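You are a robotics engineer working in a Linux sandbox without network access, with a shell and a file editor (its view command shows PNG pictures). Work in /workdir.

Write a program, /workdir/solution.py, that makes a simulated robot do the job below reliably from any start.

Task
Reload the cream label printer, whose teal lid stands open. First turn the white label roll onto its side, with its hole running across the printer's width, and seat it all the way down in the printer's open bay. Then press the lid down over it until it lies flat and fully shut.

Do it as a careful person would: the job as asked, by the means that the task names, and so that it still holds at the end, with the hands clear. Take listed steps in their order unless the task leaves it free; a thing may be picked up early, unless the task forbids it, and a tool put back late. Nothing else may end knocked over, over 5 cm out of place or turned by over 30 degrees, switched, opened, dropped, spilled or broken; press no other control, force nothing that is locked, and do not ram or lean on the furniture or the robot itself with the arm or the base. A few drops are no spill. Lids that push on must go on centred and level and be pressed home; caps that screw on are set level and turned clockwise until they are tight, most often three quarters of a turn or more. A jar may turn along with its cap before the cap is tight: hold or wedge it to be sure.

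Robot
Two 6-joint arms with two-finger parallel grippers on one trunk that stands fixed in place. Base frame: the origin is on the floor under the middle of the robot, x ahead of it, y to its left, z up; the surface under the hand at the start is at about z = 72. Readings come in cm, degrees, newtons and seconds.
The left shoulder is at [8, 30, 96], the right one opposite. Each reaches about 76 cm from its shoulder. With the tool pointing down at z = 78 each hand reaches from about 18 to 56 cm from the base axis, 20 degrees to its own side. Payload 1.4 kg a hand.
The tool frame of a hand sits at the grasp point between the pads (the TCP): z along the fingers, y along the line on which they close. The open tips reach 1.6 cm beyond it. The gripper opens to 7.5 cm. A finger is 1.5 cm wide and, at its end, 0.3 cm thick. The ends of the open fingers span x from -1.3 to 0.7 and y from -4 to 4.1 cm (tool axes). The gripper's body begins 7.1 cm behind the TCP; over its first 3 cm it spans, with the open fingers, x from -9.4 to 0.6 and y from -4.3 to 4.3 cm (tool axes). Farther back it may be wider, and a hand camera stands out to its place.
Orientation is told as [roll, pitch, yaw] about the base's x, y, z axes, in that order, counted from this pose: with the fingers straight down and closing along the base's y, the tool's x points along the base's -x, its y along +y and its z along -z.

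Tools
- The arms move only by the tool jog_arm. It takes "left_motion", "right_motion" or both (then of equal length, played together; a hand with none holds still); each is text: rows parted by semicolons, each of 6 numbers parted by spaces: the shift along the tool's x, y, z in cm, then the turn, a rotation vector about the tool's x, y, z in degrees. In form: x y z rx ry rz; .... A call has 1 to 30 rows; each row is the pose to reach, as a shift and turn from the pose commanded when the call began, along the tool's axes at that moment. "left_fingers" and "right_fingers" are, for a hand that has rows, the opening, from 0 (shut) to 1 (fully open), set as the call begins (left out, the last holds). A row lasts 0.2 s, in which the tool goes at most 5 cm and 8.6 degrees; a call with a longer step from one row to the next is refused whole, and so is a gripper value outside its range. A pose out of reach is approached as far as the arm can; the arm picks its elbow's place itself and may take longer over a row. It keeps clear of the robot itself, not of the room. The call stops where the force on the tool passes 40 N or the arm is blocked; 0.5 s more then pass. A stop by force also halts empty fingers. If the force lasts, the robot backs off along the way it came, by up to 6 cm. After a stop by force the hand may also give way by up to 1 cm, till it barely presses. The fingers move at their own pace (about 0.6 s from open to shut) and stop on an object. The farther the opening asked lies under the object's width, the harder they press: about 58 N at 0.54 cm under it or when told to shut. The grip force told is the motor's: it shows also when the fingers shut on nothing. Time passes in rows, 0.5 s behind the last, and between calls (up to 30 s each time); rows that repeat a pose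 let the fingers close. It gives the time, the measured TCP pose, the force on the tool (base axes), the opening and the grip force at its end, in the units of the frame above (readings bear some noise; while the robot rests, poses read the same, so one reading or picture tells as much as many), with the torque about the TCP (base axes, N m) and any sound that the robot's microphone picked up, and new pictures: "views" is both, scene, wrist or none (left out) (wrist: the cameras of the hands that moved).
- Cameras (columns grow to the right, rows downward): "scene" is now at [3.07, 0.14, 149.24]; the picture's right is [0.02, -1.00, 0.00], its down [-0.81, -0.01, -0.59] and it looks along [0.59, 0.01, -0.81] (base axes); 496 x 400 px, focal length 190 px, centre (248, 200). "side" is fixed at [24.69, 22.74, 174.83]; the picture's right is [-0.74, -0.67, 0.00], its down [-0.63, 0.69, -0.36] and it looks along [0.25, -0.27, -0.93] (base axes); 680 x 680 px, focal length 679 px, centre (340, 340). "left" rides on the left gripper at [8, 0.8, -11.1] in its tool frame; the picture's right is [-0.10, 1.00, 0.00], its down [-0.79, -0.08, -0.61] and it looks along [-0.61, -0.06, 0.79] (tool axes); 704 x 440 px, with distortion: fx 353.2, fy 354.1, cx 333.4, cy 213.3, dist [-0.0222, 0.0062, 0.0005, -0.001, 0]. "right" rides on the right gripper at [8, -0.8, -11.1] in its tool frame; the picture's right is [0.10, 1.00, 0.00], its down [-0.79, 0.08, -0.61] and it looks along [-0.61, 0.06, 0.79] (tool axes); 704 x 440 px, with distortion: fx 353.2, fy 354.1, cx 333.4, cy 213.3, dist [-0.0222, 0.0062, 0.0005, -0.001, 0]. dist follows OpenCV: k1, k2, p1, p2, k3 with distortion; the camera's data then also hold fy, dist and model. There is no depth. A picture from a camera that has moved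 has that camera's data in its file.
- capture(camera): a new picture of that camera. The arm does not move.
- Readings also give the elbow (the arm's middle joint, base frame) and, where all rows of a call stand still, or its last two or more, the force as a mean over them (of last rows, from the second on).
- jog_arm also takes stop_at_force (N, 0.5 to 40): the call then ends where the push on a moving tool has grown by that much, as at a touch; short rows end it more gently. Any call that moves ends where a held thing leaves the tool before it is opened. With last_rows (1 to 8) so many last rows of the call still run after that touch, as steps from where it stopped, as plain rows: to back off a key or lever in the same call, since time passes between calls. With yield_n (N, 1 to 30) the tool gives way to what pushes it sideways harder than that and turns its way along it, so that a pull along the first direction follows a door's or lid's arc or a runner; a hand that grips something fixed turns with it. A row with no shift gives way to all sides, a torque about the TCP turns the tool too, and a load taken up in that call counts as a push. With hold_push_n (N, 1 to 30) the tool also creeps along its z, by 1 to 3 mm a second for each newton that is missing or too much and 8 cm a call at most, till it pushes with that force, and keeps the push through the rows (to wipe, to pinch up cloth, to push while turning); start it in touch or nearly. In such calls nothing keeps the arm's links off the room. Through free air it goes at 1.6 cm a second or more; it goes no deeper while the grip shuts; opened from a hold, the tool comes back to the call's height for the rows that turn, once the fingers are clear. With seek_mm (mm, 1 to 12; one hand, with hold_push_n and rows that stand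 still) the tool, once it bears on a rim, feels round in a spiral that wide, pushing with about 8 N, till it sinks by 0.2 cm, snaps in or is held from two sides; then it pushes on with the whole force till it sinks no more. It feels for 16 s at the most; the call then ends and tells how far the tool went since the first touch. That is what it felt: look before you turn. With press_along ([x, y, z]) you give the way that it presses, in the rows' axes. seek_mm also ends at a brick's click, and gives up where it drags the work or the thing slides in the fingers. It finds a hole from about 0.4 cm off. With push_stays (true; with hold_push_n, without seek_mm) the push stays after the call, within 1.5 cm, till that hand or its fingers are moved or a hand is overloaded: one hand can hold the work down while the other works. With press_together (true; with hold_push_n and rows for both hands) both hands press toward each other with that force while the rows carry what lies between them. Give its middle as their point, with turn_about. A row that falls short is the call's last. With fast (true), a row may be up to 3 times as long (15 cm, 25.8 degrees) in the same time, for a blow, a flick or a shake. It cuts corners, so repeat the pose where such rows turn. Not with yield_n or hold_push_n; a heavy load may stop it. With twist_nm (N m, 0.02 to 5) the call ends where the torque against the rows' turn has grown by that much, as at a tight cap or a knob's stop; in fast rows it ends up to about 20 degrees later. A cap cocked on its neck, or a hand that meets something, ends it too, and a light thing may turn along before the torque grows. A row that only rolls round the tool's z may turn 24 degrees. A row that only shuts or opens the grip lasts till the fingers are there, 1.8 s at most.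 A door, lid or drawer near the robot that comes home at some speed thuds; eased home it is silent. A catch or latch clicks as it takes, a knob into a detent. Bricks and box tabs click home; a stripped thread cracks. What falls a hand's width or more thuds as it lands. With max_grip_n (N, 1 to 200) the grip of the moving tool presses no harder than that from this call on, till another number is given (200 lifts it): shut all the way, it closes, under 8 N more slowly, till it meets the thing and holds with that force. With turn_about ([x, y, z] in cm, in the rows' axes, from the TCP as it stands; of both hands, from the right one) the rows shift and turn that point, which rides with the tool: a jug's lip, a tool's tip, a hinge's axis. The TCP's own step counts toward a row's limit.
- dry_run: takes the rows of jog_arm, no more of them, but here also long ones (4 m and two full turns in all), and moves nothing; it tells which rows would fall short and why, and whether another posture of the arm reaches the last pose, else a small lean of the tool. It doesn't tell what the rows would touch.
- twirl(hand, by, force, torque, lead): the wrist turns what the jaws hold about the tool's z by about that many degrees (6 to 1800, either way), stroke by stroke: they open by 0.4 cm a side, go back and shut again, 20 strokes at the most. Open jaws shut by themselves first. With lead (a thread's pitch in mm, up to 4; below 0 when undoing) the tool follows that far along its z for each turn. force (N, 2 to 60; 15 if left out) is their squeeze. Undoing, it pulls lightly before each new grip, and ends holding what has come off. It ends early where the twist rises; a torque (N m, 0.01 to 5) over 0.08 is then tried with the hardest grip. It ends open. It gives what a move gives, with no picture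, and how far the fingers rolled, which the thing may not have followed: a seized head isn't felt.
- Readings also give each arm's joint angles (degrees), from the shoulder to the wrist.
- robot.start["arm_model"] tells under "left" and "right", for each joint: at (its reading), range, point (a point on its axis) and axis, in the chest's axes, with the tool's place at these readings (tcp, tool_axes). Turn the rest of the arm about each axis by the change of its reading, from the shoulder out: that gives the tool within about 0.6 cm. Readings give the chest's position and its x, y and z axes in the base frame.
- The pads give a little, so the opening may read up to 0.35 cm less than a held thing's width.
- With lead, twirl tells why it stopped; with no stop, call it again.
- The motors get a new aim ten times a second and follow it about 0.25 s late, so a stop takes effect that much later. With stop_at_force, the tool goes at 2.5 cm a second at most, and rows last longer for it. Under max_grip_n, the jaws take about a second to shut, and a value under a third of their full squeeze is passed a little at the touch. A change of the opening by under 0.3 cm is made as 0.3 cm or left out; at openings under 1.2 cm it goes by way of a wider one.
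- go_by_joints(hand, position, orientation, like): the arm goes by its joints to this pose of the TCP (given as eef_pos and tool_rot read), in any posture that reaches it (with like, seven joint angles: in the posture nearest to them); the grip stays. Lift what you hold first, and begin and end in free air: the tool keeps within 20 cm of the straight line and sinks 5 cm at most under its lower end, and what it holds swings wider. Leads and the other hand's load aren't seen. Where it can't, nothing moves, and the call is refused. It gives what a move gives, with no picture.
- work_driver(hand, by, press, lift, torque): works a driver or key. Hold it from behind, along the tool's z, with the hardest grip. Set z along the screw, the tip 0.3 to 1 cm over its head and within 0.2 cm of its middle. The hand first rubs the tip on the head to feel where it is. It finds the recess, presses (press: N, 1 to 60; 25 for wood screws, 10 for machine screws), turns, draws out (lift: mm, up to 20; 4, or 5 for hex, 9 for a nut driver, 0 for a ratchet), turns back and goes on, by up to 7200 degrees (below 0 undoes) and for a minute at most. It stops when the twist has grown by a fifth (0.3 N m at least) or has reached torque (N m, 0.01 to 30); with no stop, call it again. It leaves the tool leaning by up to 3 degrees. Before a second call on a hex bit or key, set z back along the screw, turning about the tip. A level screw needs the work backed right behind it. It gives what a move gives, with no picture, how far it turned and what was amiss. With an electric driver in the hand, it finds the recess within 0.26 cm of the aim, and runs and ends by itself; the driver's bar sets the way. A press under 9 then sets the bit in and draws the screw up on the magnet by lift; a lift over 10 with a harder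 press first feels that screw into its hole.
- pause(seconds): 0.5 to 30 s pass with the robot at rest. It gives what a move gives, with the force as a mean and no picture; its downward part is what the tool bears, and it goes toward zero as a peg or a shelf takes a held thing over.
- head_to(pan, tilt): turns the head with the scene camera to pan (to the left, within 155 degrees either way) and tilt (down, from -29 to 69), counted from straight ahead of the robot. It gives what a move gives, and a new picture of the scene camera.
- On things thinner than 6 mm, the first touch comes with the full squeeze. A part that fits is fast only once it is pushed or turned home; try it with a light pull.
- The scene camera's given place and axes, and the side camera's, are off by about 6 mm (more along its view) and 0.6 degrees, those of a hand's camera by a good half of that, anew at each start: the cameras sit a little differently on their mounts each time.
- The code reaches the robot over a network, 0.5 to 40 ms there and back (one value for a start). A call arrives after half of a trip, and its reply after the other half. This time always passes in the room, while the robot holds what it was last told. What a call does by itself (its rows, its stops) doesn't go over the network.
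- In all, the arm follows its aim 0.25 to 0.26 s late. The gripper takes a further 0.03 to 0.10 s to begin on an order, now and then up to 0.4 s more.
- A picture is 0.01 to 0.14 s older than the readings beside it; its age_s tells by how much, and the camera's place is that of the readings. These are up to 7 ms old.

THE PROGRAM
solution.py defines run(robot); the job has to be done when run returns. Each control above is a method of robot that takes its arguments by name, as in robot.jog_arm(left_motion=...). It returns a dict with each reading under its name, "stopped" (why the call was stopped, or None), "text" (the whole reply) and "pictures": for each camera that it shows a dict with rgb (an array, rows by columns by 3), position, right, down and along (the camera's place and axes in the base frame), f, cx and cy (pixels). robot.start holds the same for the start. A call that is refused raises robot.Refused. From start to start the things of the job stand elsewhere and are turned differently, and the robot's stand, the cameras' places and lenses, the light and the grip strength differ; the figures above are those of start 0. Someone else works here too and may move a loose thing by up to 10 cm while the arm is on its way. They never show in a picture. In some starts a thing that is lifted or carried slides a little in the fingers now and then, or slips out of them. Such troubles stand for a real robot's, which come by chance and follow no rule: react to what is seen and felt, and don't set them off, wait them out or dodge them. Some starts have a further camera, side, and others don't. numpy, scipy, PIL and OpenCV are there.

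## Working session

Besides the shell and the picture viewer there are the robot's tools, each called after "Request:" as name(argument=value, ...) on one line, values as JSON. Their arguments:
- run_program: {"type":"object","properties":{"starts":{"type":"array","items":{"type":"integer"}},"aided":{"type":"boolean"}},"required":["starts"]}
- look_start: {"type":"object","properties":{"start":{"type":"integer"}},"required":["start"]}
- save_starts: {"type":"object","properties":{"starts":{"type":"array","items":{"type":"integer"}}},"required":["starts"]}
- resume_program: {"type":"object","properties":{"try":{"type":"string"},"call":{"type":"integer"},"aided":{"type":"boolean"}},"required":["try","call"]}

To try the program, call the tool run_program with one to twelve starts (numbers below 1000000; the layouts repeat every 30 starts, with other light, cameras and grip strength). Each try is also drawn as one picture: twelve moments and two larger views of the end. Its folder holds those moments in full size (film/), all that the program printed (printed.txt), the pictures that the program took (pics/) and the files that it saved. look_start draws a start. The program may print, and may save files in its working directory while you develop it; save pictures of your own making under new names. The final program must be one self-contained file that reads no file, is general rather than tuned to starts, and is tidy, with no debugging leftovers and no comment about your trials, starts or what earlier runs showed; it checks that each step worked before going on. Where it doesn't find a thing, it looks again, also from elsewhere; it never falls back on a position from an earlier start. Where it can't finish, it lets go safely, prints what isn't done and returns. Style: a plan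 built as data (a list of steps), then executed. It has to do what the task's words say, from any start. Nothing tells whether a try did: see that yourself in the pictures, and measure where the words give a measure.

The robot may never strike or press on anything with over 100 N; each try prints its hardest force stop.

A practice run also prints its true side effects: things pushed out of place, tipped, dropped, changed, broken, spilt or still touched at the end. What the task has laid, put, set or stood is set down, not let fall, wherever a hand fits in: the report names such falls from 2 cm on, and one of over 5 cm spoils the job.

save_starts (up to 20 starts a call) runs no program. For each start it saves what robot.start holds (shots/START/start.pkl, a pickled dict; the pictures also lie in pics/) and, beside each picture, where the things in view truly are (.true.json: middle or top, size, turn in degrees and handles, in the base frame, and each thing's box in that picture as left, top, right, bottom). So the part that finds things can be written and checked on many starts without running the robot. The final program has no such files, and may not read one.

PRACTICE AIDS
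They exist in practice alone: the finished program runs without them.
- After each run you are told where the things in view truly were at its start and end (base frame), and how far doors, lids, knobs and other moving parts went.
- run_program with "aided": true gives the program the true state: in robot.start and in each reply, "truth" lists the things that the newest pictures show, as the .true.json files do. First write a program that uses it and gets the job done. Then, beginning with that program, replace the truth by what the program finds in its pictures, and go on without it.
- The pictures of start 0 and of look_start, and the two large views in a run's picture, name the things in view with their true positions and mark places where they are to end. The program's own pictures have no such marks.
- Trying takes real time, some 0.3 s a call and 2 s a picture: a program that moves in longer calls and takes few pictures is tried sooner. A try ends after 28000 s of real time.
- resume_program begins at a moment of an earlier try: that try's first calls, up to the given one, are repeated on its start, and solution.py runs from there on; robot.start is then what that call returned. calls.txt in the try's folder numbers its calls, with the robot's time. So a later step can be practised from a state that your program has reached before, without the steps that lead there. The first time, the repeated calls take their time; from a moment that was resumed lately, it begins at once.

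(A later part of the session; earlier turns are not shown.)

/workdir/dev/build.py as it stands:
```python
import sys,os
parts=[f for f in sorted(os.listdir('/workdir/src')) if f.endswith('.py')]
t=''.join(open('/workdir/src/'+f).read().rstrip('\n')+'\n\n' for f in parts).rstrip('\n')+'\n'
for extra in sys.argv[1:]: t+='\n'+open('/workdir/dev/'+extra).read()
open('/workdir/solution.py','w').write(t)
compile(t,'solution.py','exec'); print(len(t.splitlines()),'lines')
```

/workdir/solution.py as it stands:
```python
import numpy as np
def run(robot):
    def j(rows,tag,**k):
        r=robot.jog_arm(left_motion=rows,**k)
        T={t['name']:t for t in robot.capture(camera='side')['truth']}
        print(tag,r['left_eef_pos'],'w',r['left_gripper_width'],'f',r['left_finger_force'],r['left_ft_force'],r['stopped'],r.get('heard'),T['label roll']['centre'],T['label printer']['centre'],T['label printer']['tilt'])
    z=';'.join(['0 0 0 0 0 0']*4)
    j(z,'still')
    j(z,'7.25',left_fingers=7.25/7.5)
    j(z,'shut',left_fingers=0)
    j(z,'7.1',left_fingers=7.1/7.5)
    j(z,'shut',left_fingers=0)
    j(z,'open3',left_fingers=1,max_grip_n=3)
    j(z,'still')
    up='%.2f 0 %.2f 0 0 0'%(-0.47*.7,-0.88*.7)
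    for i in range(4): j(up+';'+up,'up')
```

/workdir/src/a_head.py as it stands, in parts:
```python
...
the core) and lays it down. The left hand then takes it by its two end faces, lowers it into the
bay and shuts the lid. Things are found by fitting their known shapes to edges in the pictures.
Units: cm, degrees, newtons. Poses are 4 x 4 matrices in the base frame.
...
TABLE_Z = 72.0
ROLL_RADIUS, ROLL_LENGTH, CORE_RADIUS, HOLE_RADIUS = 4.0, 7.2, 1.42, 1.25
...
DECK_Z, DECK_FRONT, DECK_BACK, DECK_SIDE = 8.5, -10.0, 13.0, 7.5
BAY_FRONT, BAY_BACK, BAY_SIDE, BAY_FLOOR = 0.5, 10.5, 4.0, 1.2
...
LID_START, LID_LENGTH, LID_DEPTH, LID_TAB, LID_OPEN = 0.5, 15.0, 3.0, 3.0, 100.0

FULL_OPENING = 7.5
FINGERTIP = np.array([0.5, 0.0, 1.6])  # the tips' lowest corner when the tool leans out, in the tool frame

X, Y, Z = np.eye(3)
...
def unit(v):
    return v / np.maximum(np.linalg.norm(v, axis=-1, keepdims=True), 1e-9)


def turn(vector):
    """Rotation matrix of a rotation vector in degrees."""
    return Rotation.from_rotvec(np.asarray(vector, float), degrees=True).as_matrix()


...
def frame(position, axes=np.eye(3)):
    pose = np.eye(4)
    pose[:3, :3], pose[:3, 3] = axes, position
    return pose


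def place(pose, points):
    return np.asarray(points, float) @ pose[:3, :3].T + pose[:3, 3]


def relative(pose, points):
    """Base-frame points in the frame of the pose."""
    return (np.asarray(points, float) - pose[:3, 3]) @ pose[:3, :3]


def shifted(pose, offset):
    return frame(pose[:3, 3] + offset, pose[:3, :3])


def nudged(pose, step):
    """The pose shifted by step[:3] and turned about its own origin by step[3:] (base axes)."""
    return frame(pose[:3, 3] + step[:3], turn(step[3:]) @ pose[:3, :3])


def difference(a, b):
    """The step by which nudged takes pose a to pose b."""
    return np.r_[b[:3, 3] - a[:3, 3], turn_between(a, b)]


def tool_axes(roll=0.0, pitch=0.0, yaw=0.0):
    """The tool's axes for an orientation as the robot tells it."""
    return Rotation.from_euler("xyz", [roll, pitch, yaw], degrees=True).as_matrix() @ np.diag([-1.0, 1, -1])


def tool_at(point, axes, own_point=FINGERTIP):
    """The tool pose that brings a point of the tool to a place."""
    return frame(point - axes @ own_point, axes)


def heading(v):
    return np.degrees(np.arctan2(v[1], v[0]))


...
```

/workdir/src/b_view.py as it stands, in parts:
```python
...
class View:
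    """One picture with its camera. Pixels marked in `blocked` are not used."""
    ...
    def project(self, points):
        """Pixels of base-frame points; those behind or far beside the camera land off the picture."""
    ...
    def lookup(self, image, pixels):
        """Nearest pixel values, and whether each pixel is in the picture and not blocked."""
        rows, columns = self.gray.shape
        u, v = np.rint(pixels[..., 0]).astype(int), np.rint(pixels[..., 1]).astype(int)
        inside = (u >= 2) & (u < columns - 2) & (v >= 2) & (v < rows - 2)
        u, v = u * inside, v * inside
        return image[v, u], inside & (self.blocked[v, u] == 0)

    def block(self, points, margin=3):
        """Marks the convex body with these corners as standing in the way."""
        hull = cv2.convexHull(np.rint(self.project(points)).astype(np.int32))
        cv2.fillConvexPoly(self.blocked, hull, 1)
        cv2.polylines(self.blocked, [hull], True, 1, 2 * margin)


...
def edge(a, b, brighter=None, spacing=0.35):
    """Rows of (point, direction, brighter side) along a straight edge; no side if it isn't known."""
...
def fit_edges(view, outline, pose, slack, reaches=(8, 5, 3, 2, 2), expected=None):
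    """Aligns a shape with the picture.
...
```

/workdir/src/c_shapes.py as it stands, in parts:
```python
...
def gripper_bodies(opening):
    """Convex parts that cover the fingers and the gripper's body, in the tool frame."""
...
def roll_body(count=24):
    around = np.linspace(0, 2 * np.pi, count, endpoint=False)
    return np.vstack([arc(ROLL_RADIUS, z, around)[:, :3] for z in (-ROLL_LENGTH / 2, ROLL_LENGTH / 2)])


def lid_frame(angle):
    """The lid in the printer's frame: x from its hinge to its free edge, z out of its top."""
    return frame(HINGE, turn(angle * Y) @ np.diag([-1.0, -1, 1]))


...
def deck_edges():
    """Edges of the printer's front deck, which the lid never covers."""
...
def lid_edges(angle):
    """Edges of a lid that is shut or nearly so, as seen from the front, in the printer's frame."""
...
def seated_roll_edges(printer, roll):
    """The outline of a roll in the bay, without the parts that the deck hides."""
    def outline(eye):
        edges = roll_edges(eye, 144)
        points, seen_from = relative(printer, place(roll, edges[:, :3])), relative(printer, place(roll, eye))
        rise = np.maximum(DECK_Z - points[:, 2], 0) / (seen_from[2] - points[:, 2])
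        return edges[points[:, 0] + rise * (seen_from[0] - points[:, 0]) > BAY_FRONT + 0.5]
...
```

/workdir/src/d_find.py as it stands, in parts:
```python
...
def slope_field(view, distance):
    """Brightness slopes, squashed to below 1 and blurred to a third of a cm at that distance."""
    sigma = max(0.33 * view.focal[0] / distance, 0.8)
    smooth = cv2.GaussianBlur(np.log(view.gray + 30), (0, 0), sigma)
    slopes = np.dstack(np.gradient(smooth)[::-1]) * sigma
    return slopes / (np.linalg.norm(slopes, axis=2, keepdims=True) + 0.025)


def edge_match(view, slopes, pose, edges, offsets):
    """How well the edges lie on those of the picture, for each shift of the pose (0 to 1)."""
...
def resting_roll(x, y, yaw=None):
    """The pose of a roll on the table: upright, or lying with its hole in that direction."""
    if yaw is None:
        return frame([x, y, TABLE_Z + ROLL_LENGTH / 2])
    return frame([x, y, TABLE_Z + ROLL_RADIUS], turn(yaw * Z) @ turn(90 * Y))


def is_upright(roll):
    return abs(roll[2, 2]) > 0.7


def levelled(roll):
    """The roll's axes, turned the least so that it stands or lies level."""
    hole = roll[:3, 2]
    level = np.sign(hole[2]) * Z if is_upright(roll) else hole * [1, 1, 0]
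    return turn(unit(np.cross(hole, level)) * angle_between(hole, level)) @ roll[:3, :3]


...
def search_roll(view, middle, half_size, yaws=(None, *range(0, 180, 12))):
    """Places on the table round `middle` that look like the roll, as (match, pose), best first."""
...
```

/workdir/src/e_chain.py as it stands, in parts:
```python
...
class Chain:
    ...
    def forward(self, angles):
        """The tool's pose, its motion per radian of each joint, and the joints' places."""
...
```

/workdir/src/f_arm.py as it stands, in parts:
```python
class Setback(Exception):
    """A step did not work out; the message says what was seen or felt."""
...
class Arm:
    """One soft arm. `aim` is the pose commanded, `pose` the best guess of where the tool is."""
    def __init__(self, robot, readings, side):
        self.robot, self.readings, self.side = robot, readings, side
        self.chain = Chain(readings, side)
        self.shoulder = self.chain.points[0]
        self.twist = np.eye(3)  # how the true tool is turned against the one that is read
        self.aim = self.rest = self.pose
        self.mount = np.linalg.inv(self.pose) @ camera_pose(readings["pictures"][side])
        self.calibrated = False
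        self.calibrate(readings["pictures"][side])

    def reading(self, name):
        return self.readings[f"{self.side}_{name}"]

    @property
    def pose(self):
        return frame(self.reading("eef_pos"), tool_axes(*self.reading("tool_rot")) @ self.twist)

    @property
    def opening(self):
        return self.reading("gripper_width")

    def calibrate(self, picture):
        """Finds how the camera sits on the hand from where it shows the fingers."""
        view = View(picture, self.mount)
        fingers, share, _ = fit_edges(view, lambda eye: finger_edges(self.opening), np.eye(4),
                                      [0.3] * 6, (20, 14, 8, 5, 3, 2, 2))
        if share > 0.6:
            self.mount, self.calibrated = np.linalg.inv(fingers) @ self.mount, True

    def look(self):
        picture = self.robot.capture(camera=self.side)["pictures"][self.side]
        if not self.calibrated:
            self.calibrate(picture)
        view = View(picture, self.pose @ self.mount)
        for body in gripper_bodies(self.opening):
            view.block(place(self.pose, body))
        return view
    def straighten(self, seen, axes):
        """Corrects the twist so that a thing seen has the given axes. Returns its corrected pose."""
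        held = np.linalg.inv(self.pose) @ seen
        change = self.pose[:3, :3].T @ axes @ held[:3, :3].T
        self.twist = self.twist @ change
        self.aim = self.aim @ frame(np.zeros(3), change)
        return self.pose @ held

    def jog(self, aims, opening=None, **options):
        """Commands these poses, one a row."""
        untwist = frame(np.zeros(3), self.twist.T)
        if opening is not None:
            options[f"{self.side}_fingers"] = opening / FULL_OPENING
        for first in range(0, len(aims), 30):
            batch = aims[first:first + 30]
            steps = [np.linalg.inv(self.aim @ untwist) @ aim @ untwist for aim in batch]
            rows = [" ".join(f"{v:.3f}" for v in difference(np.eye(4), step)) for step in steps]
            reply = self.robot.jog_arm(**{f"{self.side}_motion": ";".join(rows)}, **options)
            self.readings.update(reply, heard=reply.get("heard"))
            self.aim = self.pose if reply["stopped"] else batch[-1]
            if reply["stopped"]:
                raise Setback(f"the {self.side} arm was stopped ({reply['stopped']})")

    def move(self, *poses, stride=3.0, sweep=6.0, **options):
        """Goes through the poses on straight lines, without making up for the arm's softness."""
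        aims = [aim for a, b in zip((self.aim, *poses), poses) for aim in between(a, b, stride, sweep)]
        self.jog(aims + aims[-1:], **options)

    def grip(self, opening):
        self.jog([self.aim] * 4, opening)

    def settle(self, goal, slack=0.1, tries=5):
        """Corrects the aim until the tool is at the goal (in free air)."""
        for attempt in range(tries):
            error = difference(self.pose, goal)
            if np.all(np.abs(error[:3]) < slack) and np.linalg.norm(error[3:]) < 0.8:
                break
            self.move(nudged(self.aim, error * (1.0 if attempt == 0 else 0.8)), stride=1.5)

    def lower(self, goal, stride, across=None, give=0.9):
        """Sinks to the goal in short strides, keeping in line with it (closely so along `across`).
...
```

View /workdir/dev/m.png

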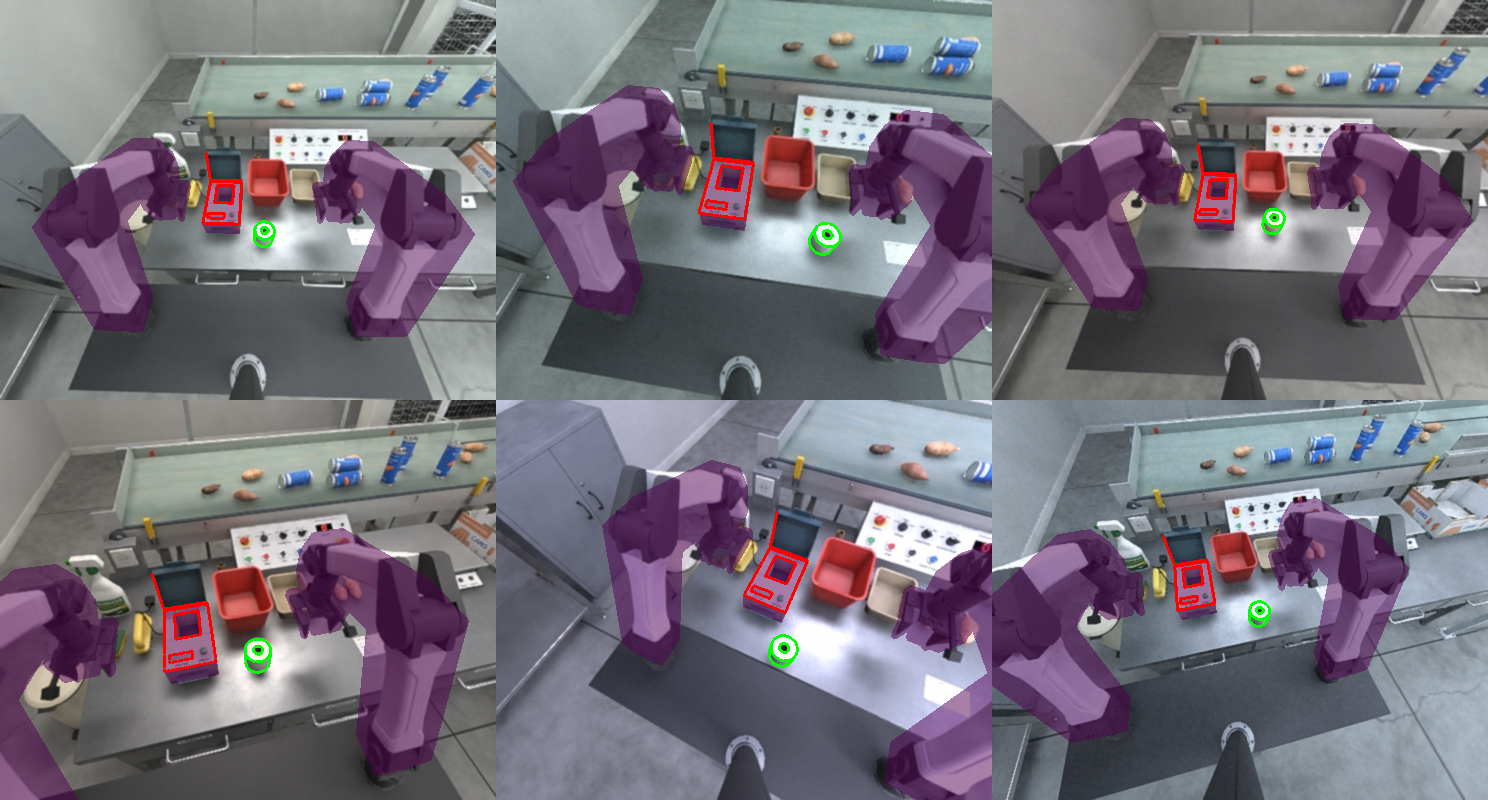

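```bash
cd /workdir; python3 - <<'E'
p='src/f_arm.py'; t=open(p).read()
t=t.replace('''        self.aim = self.rest = self.pose
''','''        self.aim = self.pose
        self.inward = -np.sign(self.shoulder[1])  # the sign of y that points to the other arm
        self.parked = frame([34, self.shoulder[1] - 6 * self.inward, TABLE_Z + 21], tool_axes())
''')
t=t.replace('''    def calibrate(self, picture):''','''    @property
    def holding(self):
        return self.opening > 2 and self.reading("finger_force") > 10

    def leeway(self, *poses):
        return self.chain.leeway([pose @ frame(np.zeros(3), self.twist.T) for pose in poses])

    def bodies(self):
        """Convex bodies that cover the arm as it stands."""
        joints = self.chain.forward(np.array(self.reading("joint angles"))[self.chain.used])[2]
        joints = joints[1:] + [place(self.pose, -8 * Z)]
        cube = box([-3.5] * 3, [3.5] * 3)
        return ([np.vstack([a + cube, b + cube]) for a, b in zip(joints, joints[1:])]
                + [place(self.pose, body) for body in gripper_bodies(self.opening)])

    def calibrate(self, picture):''')
t=t.replace('''            self.readings.update(reply, heard=reply.get("heard"))
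''','''            self.readings.update(reply)
''')
t=t.replace('''    def grip(self, opening):''','''    def travel(self, goal, **options):
        """Goes to a pose with the fingers well over the things on the table."""
        height = max(TRAVEL_Z, min(self.aim[2, 3], goal[2, 3]))
        over = [shifted(pose, max(height - pose[2, 3], 0) * Z) for pose in (self.aim, goal)]
        self.move(*over, goal, **options)

    def grip(self, opening):''')
open(p,'w').write(t)
p='src/a_head.py'; t=open(p).read()
t=t.replace('''def heading(v):''','''def box(low, high):
    return np.array([[x, y, z] for x in (low[0], high[0]) for y in (low[1], high[1]) for z in (low[2], high[2])])


def heading(v):''')
t=t.replace('''FULL_OPENING = 7.5
''','''FULL_OPENING = 7.5
TRAVEL_Z = TABLE_Z + 17.0
''')
open(p,'w').write(t)
E
cat > src/g_job.py <<'E'

# ---------------------------------------------------------------- grips

WALL_OPENING, WALL_DEPTH = 5.25, 1.1   # opening on the way in, and how deep a finger goes into the core
ENDS_DEPTH, ENDS_LEAN = 1.6, 28.0      # how far the tips go below the lying roll's top, and the tool's lean
LAID_TILT = 82.0                       # the wrist is singular near 90; the roll settles the rest of the way
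VIEWPOINT = np.array([-2.0, 0.0, 14.0])  # a place in the tool frame that the camera sees clear of the fingers


def inner_finger(arm, opening):
    """The middle of the fingertip that goes into the core, in the tool frame."""
    return np.array([-0.45, -arm.inward * (opening / 2 + 0.22), FINGERTIP[2]])


def wall_grip(arm, roll, axes, depth):
    return tool_at(roll[:3, 3] + (ROLL_LENGTH / 2 - depth) * Z, axes, inner_finger(arm, WALL_OPENING))


def ends_grip(roll, axes, depth):
    """The tool pose over a lying roll; `axes` are turned the least so as to close along its hole."""
    off = (heading(roll[:3, 2]) - heading(axes[:, 1]) + 90) % 180 - 90
    return tool_at(roll[:3, 3] + (ROLL_RADIUS - depth) * Z, turn(off * Z) @ axes)


def grip_options(arm, roll):
    """Tool poses that grip the roll as it rests, the best first."""
    bearing = heading(roll[:3, 3] - arm.shoulder)
    if is_upright(roll):
        yaw = arm.inward * np.clip(arm.inward * bearing + 15, 30, 70)
        return [wall_grip(arm, roll, tool_axes(0, -lean, yaw), WALL_DEPTH) for lean in (0, 10, 20, 28)]
    yaw = bearing + (heading(roll[:3, 2]) - bearing) % 180 - 90
    return [ends_grip(roll, tool_axes(0, -lean, yaw), ENDS_DEPTH) for lean in (ENDS_LEAN, 18, 38, 8)]


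def carried(place_xy, yaw, tilt, clearance):
    """The pose of a roll tipped from upright by `tilt`, with its lowest point that far over the table."""
    half_height = (ROLL_RADIUS * abs(np.sin(np.radians(tilt))) + ROLL_LENGTH / 2 * np.cos(np.radians(tilt)))
    return frame(np.r_[place_xy[:2], TABLE_Z + clearance + half_height], turn(yaw * Z) @ turn(tilt * X))


# ---------------------------------------------------------------- the job

class Job:
    """What is known of the scene, and the steps that work on it."""

    def __init__(self, robot):
        self.robot = robot
        self.readings = dict(robot.start)
        self.left, self.right = (Arm(robot, self.readings, side) for side in ("left", "right"))
        self.printer = None  # pose of the printer
        self.roll = None     # pose of the roll at rest, None while it isn't known
        self.arm = None      # the arm that is to take the roll, or holds it
        self.hold = None     # pose of the roll in that arm's tool frame
        self.seated = False

    # ---- looking

    def scene_views(self):
        """Views of the table: as things stand, then with the arms parked, then with the head turned."""
        pan, tilt = self.readings["head pan, tilt"]
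        for attempt, direction in enumerate([None, None, (0, 60), (25, 50), (-25, 50)]):
            if attempt == 1:
                self.park()
            reply = (self.robot.capture(camera="scene") if direction is None
                     else self.robot.head_to(pan=direction[0], tilt=direction[1]))
            view = View(reply["pictures"]["scene"])
            for body in self.left.bodies() + self.right.bodies():
                view.block(body, 2)
            yield view

    def see_roll(self, arm, guess, spread=2.5):
        """The resting roll's pose from the arm's camera, or None if it isn't near the guess."""
        roll, share = locate(arm.look(), roll_edges, guess, spread, [2, 2, 2, 4, 4, 4])
        return arm.straighten(roll, levelled(roll)) if share > 0.6 else None

    def see_held_roll(self):
        """Measures how the roll sits in the hand, where it may have slid."""
        arm = self.arm
        if not arm.holding:
            raise Setback(f"the fingers hold nothing (opening {arm.opening} cm)")
        view = arm.look()
        roll, share = locate(view, roll_edges, arm.pose @ self.hold, 1.3, [1, 1, 1, 5, 5, 5])
        if share > 0.5:
            self.hold = np.linalg.inv(arm.pose) @ roll
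        view.block(place(arm.pose @ self.hold, roll_body()))
        return view

    def see_printer(self, view, spread, outline=printer_edges):
        """Measures where the printer stands for the left hand."""
        printer, share = locate(view, outline, self.printer, spread, [spread] * 3 + [1.5 * spread] * 3)
        if share < 0.55:
            raise Setback("the printer isn't where it was")
        self.printer = self.left.straighten(printer, self.printer[:3, :3])

    def by_printer(self, point, lean, yaw=0.0):
        """The tool pose with the fingertips at a point of the printer's frame."""
        return tool_at(place(self.printer, point), self.printer[:3, :3] @ tool_axes(0, -lean, yaw))

    def choose_grip(self, roll):
        """The arm and the tool pose to take the roll with, or None if no arm reaches it."""
        right_first = is_upright(roll)
        for arm in (self.right, self.left) if right_first else (self.left, self.right):
            for grip in grip_options(arm, roll):
                if arm.leeway(grip, tool_at(roll[:3, 3], grip[:3, :3], VIEWPOINT), shifted(grip, 10 * Z)) > 8:
                    return arm, grip
        return None

    def inspect(self, guess):
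        """Looks round a guess with the hand that would take the roll there. Returns whether it's found."""
        for _ in range(3):
            choice = self.choose_grip(guess)
            if choice is None:
                return False
            arm, grip = choice
            self.park(but=arm)
            arm.travel(tool_at(guess[:3, 3], grip[:3, :3], VIEWPOINT), opening=FULL_OPENING)
            view = arm.look()
            self.roll = self.see_roll(arm, guess, 3.5)
            if self.roll is not None:
                self.arm = arm
                return True
            found = search_roll(view, guess[:3, 3], (12, 12))
            if not found or found[0][0] < 0.3:
                return False
            guess = found[0][1]
        return False

    # ---- steps

    def find_printer(self):
        for view in self.scene_views():
            printer = find_printer(view)
            if printer is not None:
                printer, share, _ = fit_edges(view, printer_edges, printer, [1, 1, 0.2, 0.5, 0.5, 3], (3, 2, 2))
                if share > 0.6:
                    self.printer = frame(np.r_[printer[:2, 3], TABLE_Z], turn(heading(printer[:, 0]) * Z))
                    return
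        raise Setback("the printer is not to be seen")

    def find_roll(self):
        if self.roll is not None and self.inspect(self.roll):
            return
        self.roll = None
        for view in self.scene_views():
            view.block(place(self.printer, box([DECK_FRONT, -DECK_SIDE, 0], [DECK_BACK, DECK_SIDE, DECK_Z])), 0)
            for match, guess in search_roll(view, [34, -5], (20, 40))[:2]:
                if match > 0.3 and self.inspect(guess):
                    return
        raise Setback("the roll is not to be seen")

    def take_roll(self, grip, opening, widths, across):
        """Homes in on the roll by sight, lowers the fingers round it and grips.

        grip(roll, depth) gives the tool pose; the opening has to end within `widths`.
        """
        arm = self.arm
        arm.move(grip(self.roll, -3.5), opening=opening)
        for attempt in range(6):
            roll = self.see_roll(arm, self.roll)
            if roll is None:
                raise Setback("the roll has moved")
            moved, self.roll = np.linalg.norm(roll[:3, 3] - self.roll[:3, 3]), roll
            if attempt > 0 and moved < 0.35:
                break
            arm.settle(grip(roll, -2.2), 0.25, 3)
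            arm.lower(grip(roll, -0.8), 0.7, across(roll))
        depth = WALL_DEPTH if is_upright(roll) else ENDS_DEPTH
        if arm.lower(grip(roll, depth), 0.35, across(roll)) > 0.4:
            raise Setback("a finger came down on the roll")
        self.hold = np.linalg.inv(arm.pose) @ roll
        arm.grip(0)
        if not widths[0] < arm.opening < widths[1]:
            raise Setback(f"the grip on the roll reads {arm.opening} cm")
        self.see_held_roll()

    def take_by_wall(self):
        axes = self.choose_grip(self.roll)[1][:3, :3]
        self.roll = frame(self.roll[:3, 3], turn((heading(axes[:, 1]) - 90) * Z))
        self.take_roll(lambda roll, depth: wall_grip(self.arm, roll, axes, depth),
                       WALL_OPENING, (2.4, 3.9), lambda roll: None)

    def take_by_ends(self):
        axes = self.choose_grip(self.roll)[1][:3, :3]
        self.take_roll(lambda roll, depth: ends_grip(roll, axes, depth),
                       FULL_OPENING, (ROLL_LENGTH - 0.4, ROLL_LENGTH + 0.15), lambda roll: roll[:3, 2])

    def laying_place(self):
        """A free place off the printer's front corner, and a yaw, that suit both arms."""
        arm, options = self.arm, []
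        for ahead, aside in ((-13, 17), (-13, 20), (-15, 15)):
            spot = place(self.printer, [ahead, -arm.inward * aside, 0])
            for yaw in range(-40, 41, 5):
                turning = [carried(spot, yaw, arm.inward * tilt, 2) @ np.linalg.inv(self.hold)
                           for tilt in (0, 45, 70, LAID_TILT)]
                room = arm.leeway(*turning, shifted(turning[-1], -3 * Z - 3 * turning[-1][:3, 2]))
                if room > 0 and self.left.leeway(*grip_options(self.left, resting_roll(*spot[:2], yaw + 90))[:1]) > 15:
                    options.append((min(room, 12) - 0.1 * abs(yaw) - 0.3 * abs(aside - 17), spot, yaw))
        if not options:
            raise Setback("there is no place in reach to lay the roll down")
        return max(options, key=lambda option: option[0])[1:]

    def lay_down(self):
        arm = self.arm
        spot, yaw = self.laying_place()

        def tool(tilt, clearance):
            return carried(spot, yaw, arm.inward * tilt, clearance) @ np.linalg.inv(self.hold)

        arm.move(shifted(arm.aim, 3 * Z), tool(0, 3), stride=2)
        self.see_held_roll()
        arm.move(*(tool(tilt, 3) for tilt in (20, 40, 60, LAID_TILT)), stride=2)
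        self.see_held_roll()
        if arm.lower(tool(LAID_TILT, -2.5), 0.5, give=0.6) < 0.2:
            raise Setback("the roll didn't meet the table")
        self.leave_core()

    def leave_core(self):
        """Opens, keeps the inner finger in the middle of the core as the roll settles, and draws it out."""
        arm = self.arm
        roll = arm.pose @ self.hold
        arm.grip(4.8)
        for _ in range(3):
            seen, share = locate(arm.look(), roll_edges, roll, 1.0, [1, 1, 1, 6, 6, 6])
            roll = seen if share > 0.5 else roll
            off = relative(roll, place(arm.pose, inner_finger(arm, arm.opening))) * [1, 1, 0]
            if share <= 0.5 or np.linalg.norm(off) < 0.3:
                break
            arm.move(shifted(arm.aim, -roll[:3, :3] @ off), stride=0.5)
        outward = roll[:3, 2]
        arm.move(shifted(arm.aim, 3 * outward), stride=0.6)
        self.roll, self.hold = resting_roll(*roll[:2, 3], heading(outward)), None
        back = nudged(arm.aim, np.r_[3 * outward + 5 * Z, 30 * unit(np.cross(outward, Z))])
        arm.move(back, arm.parked)

    def find_bay(self):
        self.park(but=self.left)
        self.left.travel(self.by_printer([-8, 0, 19], 12), opening=FULL_OPENING)
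        self.see_printer(self.left.look(), 4)
        self.left.move(self.by_printer([-3, 0, 16], ENDS_LEAN))
        self.see_printer(self.left.look(), 2)

    def put_in_bay(self):
        arm = self.left

        def tool(height):
            """The tool pose that has the roll square to the bay, its middle that high over the deck."""
            hole = self.hold[:3, 2] * np.sign(self.hold[1, 2])
            axes = self.printer[:3, :3] @ tool_axes(0, -ENDS_LEAN, 0) @ turn(np.degrees(np.cross(hole, Y)))
            middle = place(self.printer, [(BAY_FRONT + BAY_BACK) / 2, 0, DECK_Z + height])
            return tool_at(middle, axes, self.hold[:3, 3])

        over = tool(ROLL_RADIUS + 4)
        arm.move(shifted(arm.aim, (over[2, 3] + 0.5 - arm.aim[2, 3]) * Z), stride=2)
        self.see_held_roll()
        arm.move(over, stride=2)
        arm.settle(tool(ROLL_RADIUS + 2.5), 0.3, 2)
        for height in (ROLL_RADIUS + 0.7, 0.5):
            self.see_printer(self.see_held_roll(), 1.2)
            if arm.lower(tool(height), 0.7, self.printer[:3, 1], give=1.2) > 0.5:
                raise Setback("the roll came down on the bay's rim")
        self.see_printer(self.see_held_roll(), 0.8)
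        # The bay leaves no room to open the fingers in, so their tips stop just over the deck.
        release = tool(0)
        release = shifted(release, (place(self.printer, (DECK_Z + 0.1) * Z) - place(release, FINGERTIP))[2] * Z)
        arm.lower(release, 0.5, give=0.7)
        self.roll = arm.pose @ self.hold
        arm.grip(FULL_OPENING)
        self.hold = None
        arm.move(shifted(arm.aim, 5 * Z), stride=1)

    def check_seat(self):
        self.left.move(self.by_printer([-3, 0, 17], 18))
        view = self.left.look()
        self.see_printer(view, 2)
        seat = self.printer @ frame([(BAY_FRONT + BAY_BACK) / 2, 0, BAY_FLOOR + ROLL_RADIUS], turn(90 * X))
        view.pose = self.left.pose @ self.left.mount
        roll, share = locate(view, seated_roll_edges(self.printer, seat), seat, 1.0, [1, 0.5, 1, 2, 2, 2])
        above = roll[2, 3] - seat[2, 3]
        print(f"seat: share {share:.2f}, {above:.1f} cm over the floor")
        if share < 0.5 or above > 1.0:
            self.roll = None
            raise Setback("the roll is not down in the bay")
        self.seated = True

    def on_lid(self, angle, lean, behind, aside=-5.2):
        """The tool pose with the tips `behind` cm off the lid's top, near its free edge."""
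        point = place(lid_frame(angle), [LID_LENGTH - 2.4, aside, LID_DEPTH + behind])
        return self.by_printer(point, lean, -15)

    def swing_lid(self):
        """Hooks the shut fingers over the lid's edge, beside its tab, and draws it down along its arc."""
        arm = self.left
        hooked = self.on_lid(LID_OPEN, 57, 1.8)
        over = tool_at(place(hooked, FINGERTIP) + 5 * Z, self.printer[:3, :3] @ tool_axes(0, -70, -15))
        arm.move(shifted(arm.aim, 8 * Z), shifted(over, self.printer[:3, :3] @ [-12, 3, 2]), over, opening=0)
        arm.move(hooked, stride=1)
        arc_table = [(90, 52, 1.2), (75, 44, 0.7), (60, 35, 0.2), (45, 31, 0), (30, 28, 0), (12, 26, 0)]
        arm.move(*(self.on_lid(*row) for row in arc_table), stride=0.8)

    def press_lid(self):
        arm = self.left
        arm.move(shifted(arm.aim, 2 * Z), self.on_lid(0, 25, 4, 0), stride=1.5)
        arm.settle(self.on_lid(0, 25, 2.5, 0), 0.3, 2)
        arm.lower(self.on_lid(0, 25, -2, 0), 0.6)
        touching = arm.aim
        arm.move(shifted(touching, -4.5 * Z), stride=0.7)
        gap = relative(self.printer @ lid_frame(0), place(arm.pose, FINGERTIP))[2] - LID_DEPTH
        arm.move(shifted(touching, 5 * Z), stride=1.5)
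        print(f"lid: pressed to {gap:.1f}")

    def check_lid(self):
        self.left.move(self.by_printer([-11, 0, 19], 15), opening=FULL_OPENING)
        view = self.left.look()
        self.see_printer(view, 2, lambda eye: deck_edges())
        view.pose = self.left.pose @ self.left.mount
        angles = np.arange(0, 20.0)
        slopes = slope_field(view, 12)
        matches = [edge_match(view, slopes, self.printer, lid_edges(a), np.zeros((1, 3)))[0] for a in angles]
        print("lid", np.round(matches[:8], 2))
        if max(matches) < 0.35 or angles[np.argmax(matches)] > 1:
            raise Setback("the lid doesn't lie flat")

    def park(self, but=None):
        for arm in (self.left, self.right):
            if arm is not but and np.linalg.norm(arm.aim[:3, 3] - arm.parked[:3, 3]) > 1:
                arm.travel(arm.parked)

    def let_go(self):
        """Leaves whatever was being done: sets a held roll down, opens and rises."""
        for arm in (self.left, self.right):
            if arm.holding:
                arm.lower(shifted(arm.pose, -14 * Z), 0.8)
            arm.grip(FULL_OPENING if arm.opening > 6 else WALL_OPENING)
            if arm.pose[2, 3] < TRAVEL_Z:
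                arm.move(shifted(arm.aim, -4 * arm.pose[:3, 2] + 3 * Z), stride=1.5)
        self.hold = None

E
cat > src/h_plan.py <<'E'

# ---------------------------------------------------------------- the plan

Step = namedtuple("Step", "name action needed fall_back")


def always(job):
    return True


def roll_stands(job):
    return not job.seated and is_upright(job.roll)


def roll_is_out(job):
    return not job.seated


PLAN = [
    Step("find the printer", Job.find_printer, always, "find the printer"),
    Step("find the roll", Job.find_roll, roll_is_out, "find the roll"),
    Step("take the roll by its wall", Job.take_by_wall, roll_stands, "find the roll"),
    Step("lay the roll on its side", Job.lay_down, roll_stands, "find the roll"),
    Step("find the bay", Job.find_bay, roll_is_out, "find the printer"),
    Step("check that the roll lies on its side", Job.find_roll, roll_is_out, "find the roll"),
    Step("take the roll by its ends", Job.take_by_ends, roll_is_out, "find the roll"),
    Step("lower the roll into the bay", Job.put_in_bay, roll_is_out, "find the roll"),
    Step("check that the roll is seated", Job.check_seat, roll_is_out, "find the roll"),
    Step("swing the lid down", Job.swing_lid, always, "swing the lid down"),
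    Step("press the lid shut", Job.press_lid, always, "swing the lid down"),
    Step("check that the lid lies flat", Job.check_lid, always, "swing the lid down"),
    Step("take the hands away", Job.park, always, "take the hands away"),
]
MOST_SETBACKS = 3


def run(robot):
    job = Job(robot)
    names = [step.name for step in PLAN]
    index = setbacks = 0
    while index < len(PLAN):
        step = PLAN[index]
        try:
            if step.needed(job):
                step.action(job)
            index += 1
        except (Setback, robot.Refused) as trouble:
            print(f"Could not {step.name}: {trouble}.")
            setbacks += 1
            job.let_go()
            if setbacks > MOST_SETBACKS:
                print("Not done: " + "; ".join(names[index:]) + ".")
                return
            index = names.index(step.fall_back)
    print("The roll is seated and the lid is shut.")
E
cat > dev/dbg.py <<'E'
# ---- development tracing
np.set_printoptions(precision=2,suppress=True,linewidth=200)
_log=open('trace.txt','w'); _state={'n':0,'truth':{}, 'job':None}
def _p(*a): print(*a,file=_log); _log.flush()
_locate=locate
def locate(view,outline,guess,spread,slack):
    P,sh=_locate(view,outline,guess,spread,slack)
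    nm=getattr(outline,'__name__','?')
    T=_state['truth'].get('label printer' if 'printer' in nm or 'lambda' in nm else 'label roll',{})
    _p(f'   locate #{_state["n"]} {nm} share {sh:.2f} at',P[:3,3],'moved',difference(guess,P),'true',T.get('centre'),T.get('yaw'),T.get('tilt'))
    im=view.rgb[...,::-1].clip(0,255).astype(np.uint8).copy()
    E=outline(relative(P,view.eye)); px=view.project(place(P,E[:,:3])); ok=view.lookup(view.gray,px)[1]
    for u in px[ok]: cv2.circle(im,(int(u[0]+.5),int(u[1]+.5)),1,(0,0,255),-1)
    cv2.putText(im,f'{_state["n"]} {nm} {sh:.2f}',(4,18),0,.6,(0,255,255),2)
    cv2.imwrite(f'fit{_state["n"]:03d}.jpg',im); _state['n']+=1
    return P,sh
_lower=Arm.lower
def _lw(self,goal,*a,**k):
    c=_state.get('calls',0); r=_lower(self,goal,*a,**k)
    _p(f'   lower left {r:.2f} calls {_state["calls"]-c} err',difference(self.pose,goal),'lag',difference(self.pose,self.aim)[:3]); return r
Arm.lower=_lw
class _Spy:
    def __init__(s,r): s._r=r; s.start=r.start; s.Refused=r.Refused; _state['calls']=0
    def __getattr__(s,n):
        f=getattr(s._r,n)
        def g(**k):
            r=f(**k); _state['calls']+=1
            for t in r.get('truth') or []: _state['truth'][t['name']]=t
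            if r.get('stopped') or r.get('heard'): _p('   !!',_state['calls'],n,r.get('stopped'),r.get('heard'),r['text'][:200].replace('\n',' ') if r.get('stopped') else '')
            return r
        return g
def _wrap(st):
    def act(job):
        _p('==',st.name,'call',_state['calls'],'t',job.readings['clock'])
        try: st.action(job)
        except Setback as e: _p('   SETBACK',e,'call',_state['calls']); raise
        finally: _p('   w',job.left.opening,job.right.opening,'twist',*[difference(np.eye(4),frame([0,0,0],a.twist))[3:] for a in(job.left,job.right)])
    return st._replace(action=act)
PLAN=[_wrap(s) for s in PLAN]
_run=run
def run(robot): _run(_Spy(robot))
E
python3 dev/build.py dbg.py
```

```text
1097 lines
```

Request:
run_program(starts=[0,3], aided=true)

```text
start 0: the program ran to its end; ended at 139 s after 119 calls; force stops 0; side effects: none; picture: runs/011_start0/film.png
truly, at the start (base frame, cm): label roll middle [39.1, -5.7, 75.6], turned -168.0 degrees; roll bay top [56.5, 12.0, 73.2], turned -90.0 degrees; printer lid middle [67.5, 12.0, 87.9], turned to 100.0 degrees (shut 0.0, open 100.0); print button middle [44.8, 7.8, 81.4], slid to -0.0 (shut 0.0, open 0.3); scrubbing brush middle [60.7, 28.0, 76.2], turned 0.0 degrees; label printer middle [51.0, 12.0, 76.2], turned -90.0 degrees; lot card middle [40.0, -50.0, 72.0], turned -90.0 degrees; sponge middle [59.0, 38.0, 73.6]; label printer cord middle [64.2, 25.6, 76.9]; pulp punnet middle [65.0, -27.0, 75.2], turned -92.0 degrees; stamp drawer middle [41.8, -32.0, 59.3], slid to 0.0 (shut 0.0, open 38.0); sweet potato middle [65.0, -41.1, 74.2], turned 6.0 degrees; sweet potato middle [65.0, -47.6, 74.3], turned 2.0 degrees; label drawer middle [41.8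, 14.5, 59.3], slid to 0.0 (shut 0.0, open 38.0); red cull tub middle [64.5, -8.0, 78.0], turned -90.0 degrees; sweet potato middle [65.0, -53.9, 74.3], turned -2.0 degrees
truly, at the end (base frame, cm): label roll middle [56.5, 12.0, 77.2], turned 180.0 degrees; roll bay top [56.5, 12.0, 73.2], turned -90.0 degrees; printer lid middle [56.5, 12.0, 82.6], turned to -0.0 degrees (shut 0.0, open 100.0); lot card middle [40.0, -50.0, 72.0], turned -90.0 degrees; sponge middle [59.0, 38.0, 73.6]; print button middle [44.8, 7.8, 81.4], slid to -0.0 (shut 0.0, open 0.3); scrubbing brush middle [60.7, 28.0, 76.2], turned 0.0 degrees; stamp drawer middle [41.8, -32.0, 59.3], slid to 0.0 (shut 0.0, open 38.0); label printer middle [51.0, 12.0, 76.2], turned -90.0 degrees; sweet potato middle [65.0, -41.1, 74.2], turned 6.0 degrees; label printer cord middle [64.2, 25.6, 76.9]; sweet potato middle [65.0, -47.6, 74.3], turned 2.0 degrees; pulp punnet middle [65.0, -27.0, 75.2], turned -92.0 degrees; sweet potato middle [65.0, -53.9, 74.3], turned -2.0 degrees; label drawer middle [41.8, 14.5, 59.3], slid to 0.0 (shut 0.0, open 38.0); spray bottle trigger middle [75.0, 42.7, 94.5], turned to -0.0 degrees (shut 0.0, open 20.0)
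truly, parts that move: printer lid turns from 0 (shut) to 100 (open) degrees: 100 at the start, -0 to 100 on the way, -0 at the end; print button slides from 0 (shut) to 3 (open) mm: -0 at the start, -0 to -0 on the way, -0 at the end; stamp drawer slides from 0 (shut) to 380 (open) mm: 0 at the start, 0 to 0 on the way, 0 at the end; label drawer slides from 0 (shut) to 380 (open) mm: 0 at the start, 0 to 0 on the way, 0 at the end; spray bottle trigger turns from 0 (shut) to 20 (open) degrees: -0 at the start, -0 to -0 on the way, -0 at the end
seat: share 1.00, 0.3 cm over the floor
lid: pressed to -0.5
lid [0.45 0.44 0.42 0.39 0.35 0.31 0.27 0.26]
The roll is seated and the lid is shut.

start 3: the program ran to its end; ended at 217 s after 187 calls; force stops 0; side effects: none; picture: runs/011_start3/film.png
truly, at the start (base frame, cm): label roll middle [42.9, -13.8, 75.6], turned 156.0 degrees; roll bay top [56.5, 7.0, 73.2], turned -90.0 degrees; printer lid middle [67.5, 7.0, 87.9], turned to 100.0 degrees (shut 0.0, open 100.0); sponge middle [59.0, 33.0, 73.6]; scrubbing brush middle [60.7, 23.0, 76.2], turned 0.0 degrees; print button middle [44.8, 2.8, 81.4], slid to -0.0 (shut 0.0, open 0.3); pulp punnet middle [65.0, -32.0, 75.2], turned -92.0 degrees; label printer middle [51.0, 7.0, 76.2], turned -90.0 degrees; label printer cord middle [64.2, 20.6, 76.9]; lot card middle [40.0, -55.0, 72.0], turned -90.0 degrees; stamp drawer middle [41.8, -37.0, 59.3], slid to 0.0 (shut 0.0, open 38.0); red cull tub middle [64.5, -13.0, 78.0], turned -90.0 degrees; sweet potato middle [65.0, -52.6, 74.3], turned 2.0 degrees; label drawer middle [41.8, 9.5, 59.3], slid to 0.0 (shut 0.0, open 38.0); spray bottle middle [75.0, 34.0, 85.5], turned -90.0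 degrees; spray bottle trigger middle [75.0, 37.7, 94.5], turned to -0.0 degrees (shut 0.0, open 20.0)
truly, at the end (base frame, cm): label roll middle [57.3, 6.8, 77.2], turned -178.0 degrees; roll bay top [56.5, 7.0, 73.2], turned -90.0 degrees; printer lid middle [67.4, 7.0, 87.9], turned to 100.0 degrees (shut 0.0, open 100.0); print button middle [44.8, 2.8, 81.4], slid to -0.0 (shut 0.0, open 0.3); label printer middle [51.0, 7.0, 76.2], turned -90.0 degrees; lot card middle [40.0, -55.0, 72.0], turned -90.0 degrees; scrubbing brush middle [60.7, 23.0, 76.2], turned 0.0 degrees; label printer cord middle [64.2, 20.6, 76.9]; label drawer middle [41.8, 9.5, 59.3], slid to 0.0 (shut 0.0, open 38.0); stamp drawer middle [41.8, -37.0, 59.3], slid to 0.0 (shut 0.0, open 38.0); red cull tub middle [64.5, -13.0, 78.0], turned -90.0 degrees; pulp punnet middle [65.0, -32.0, 75.2], turned -92.0 degrees; sweet potato middle [65.0, -46.1, 74.2], turned 6.0 degrees; sponge middle [59.0, 33.0, 73.6]; sweet potato middle [65.0, -52.6, 74.3], turned 2.0 degrees; sweet potato middle [65.0, -58.9, 74.3], turned -2.0 degrees
truly, parts that move: printer lid turns from 0 (shut) to 100 (open) degrees: 100 at the start, 100 to 100 on the way, 100 at the end; print button slides from 0 (shut) to 3 (open) mm: -0 at the start, -0 to -0 on the way, -0 at the end; stamp drawer slides from 0 (shut) to 380 (open) mm: 0 at the start, 0 to 0 on the way, 0 at the end; label drawer slides from 0 (shut) to 380 (open) mm: 0 at the start, 0 to 0 on the way, 0 at the end; spray bottle trigger turns from 0 (shut) to 20 (open) degrees: -0 at the start, -0 to -0 on the way, -0 at the end; start button slides from 0 (shut) to 3 (open) mm: -0 at the start, -0 to -0 on the way, -0 at the end
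Could not take the roll by its wall: a finger came down on the roll.
Could not find the bay: the printer isn't where it was.
seat: share 1.00, 0.2 cm over the floor
lid: pressed to -4.7
lid [0.25 0.26 0.25 0.24 0.24 0.23 0.22 0.21]
Could not check that the lid lies flat: the lid doesn't lie flat.
lid: pressed to -3.2
lid [0.24 0.25 0.25 0.23 0.23 0.23 0.22 0.2 ]
Could not check that the lid lies flat: the lid doesn't lie flat.
Not done: check that the lid lies flat; take the hands away.
```

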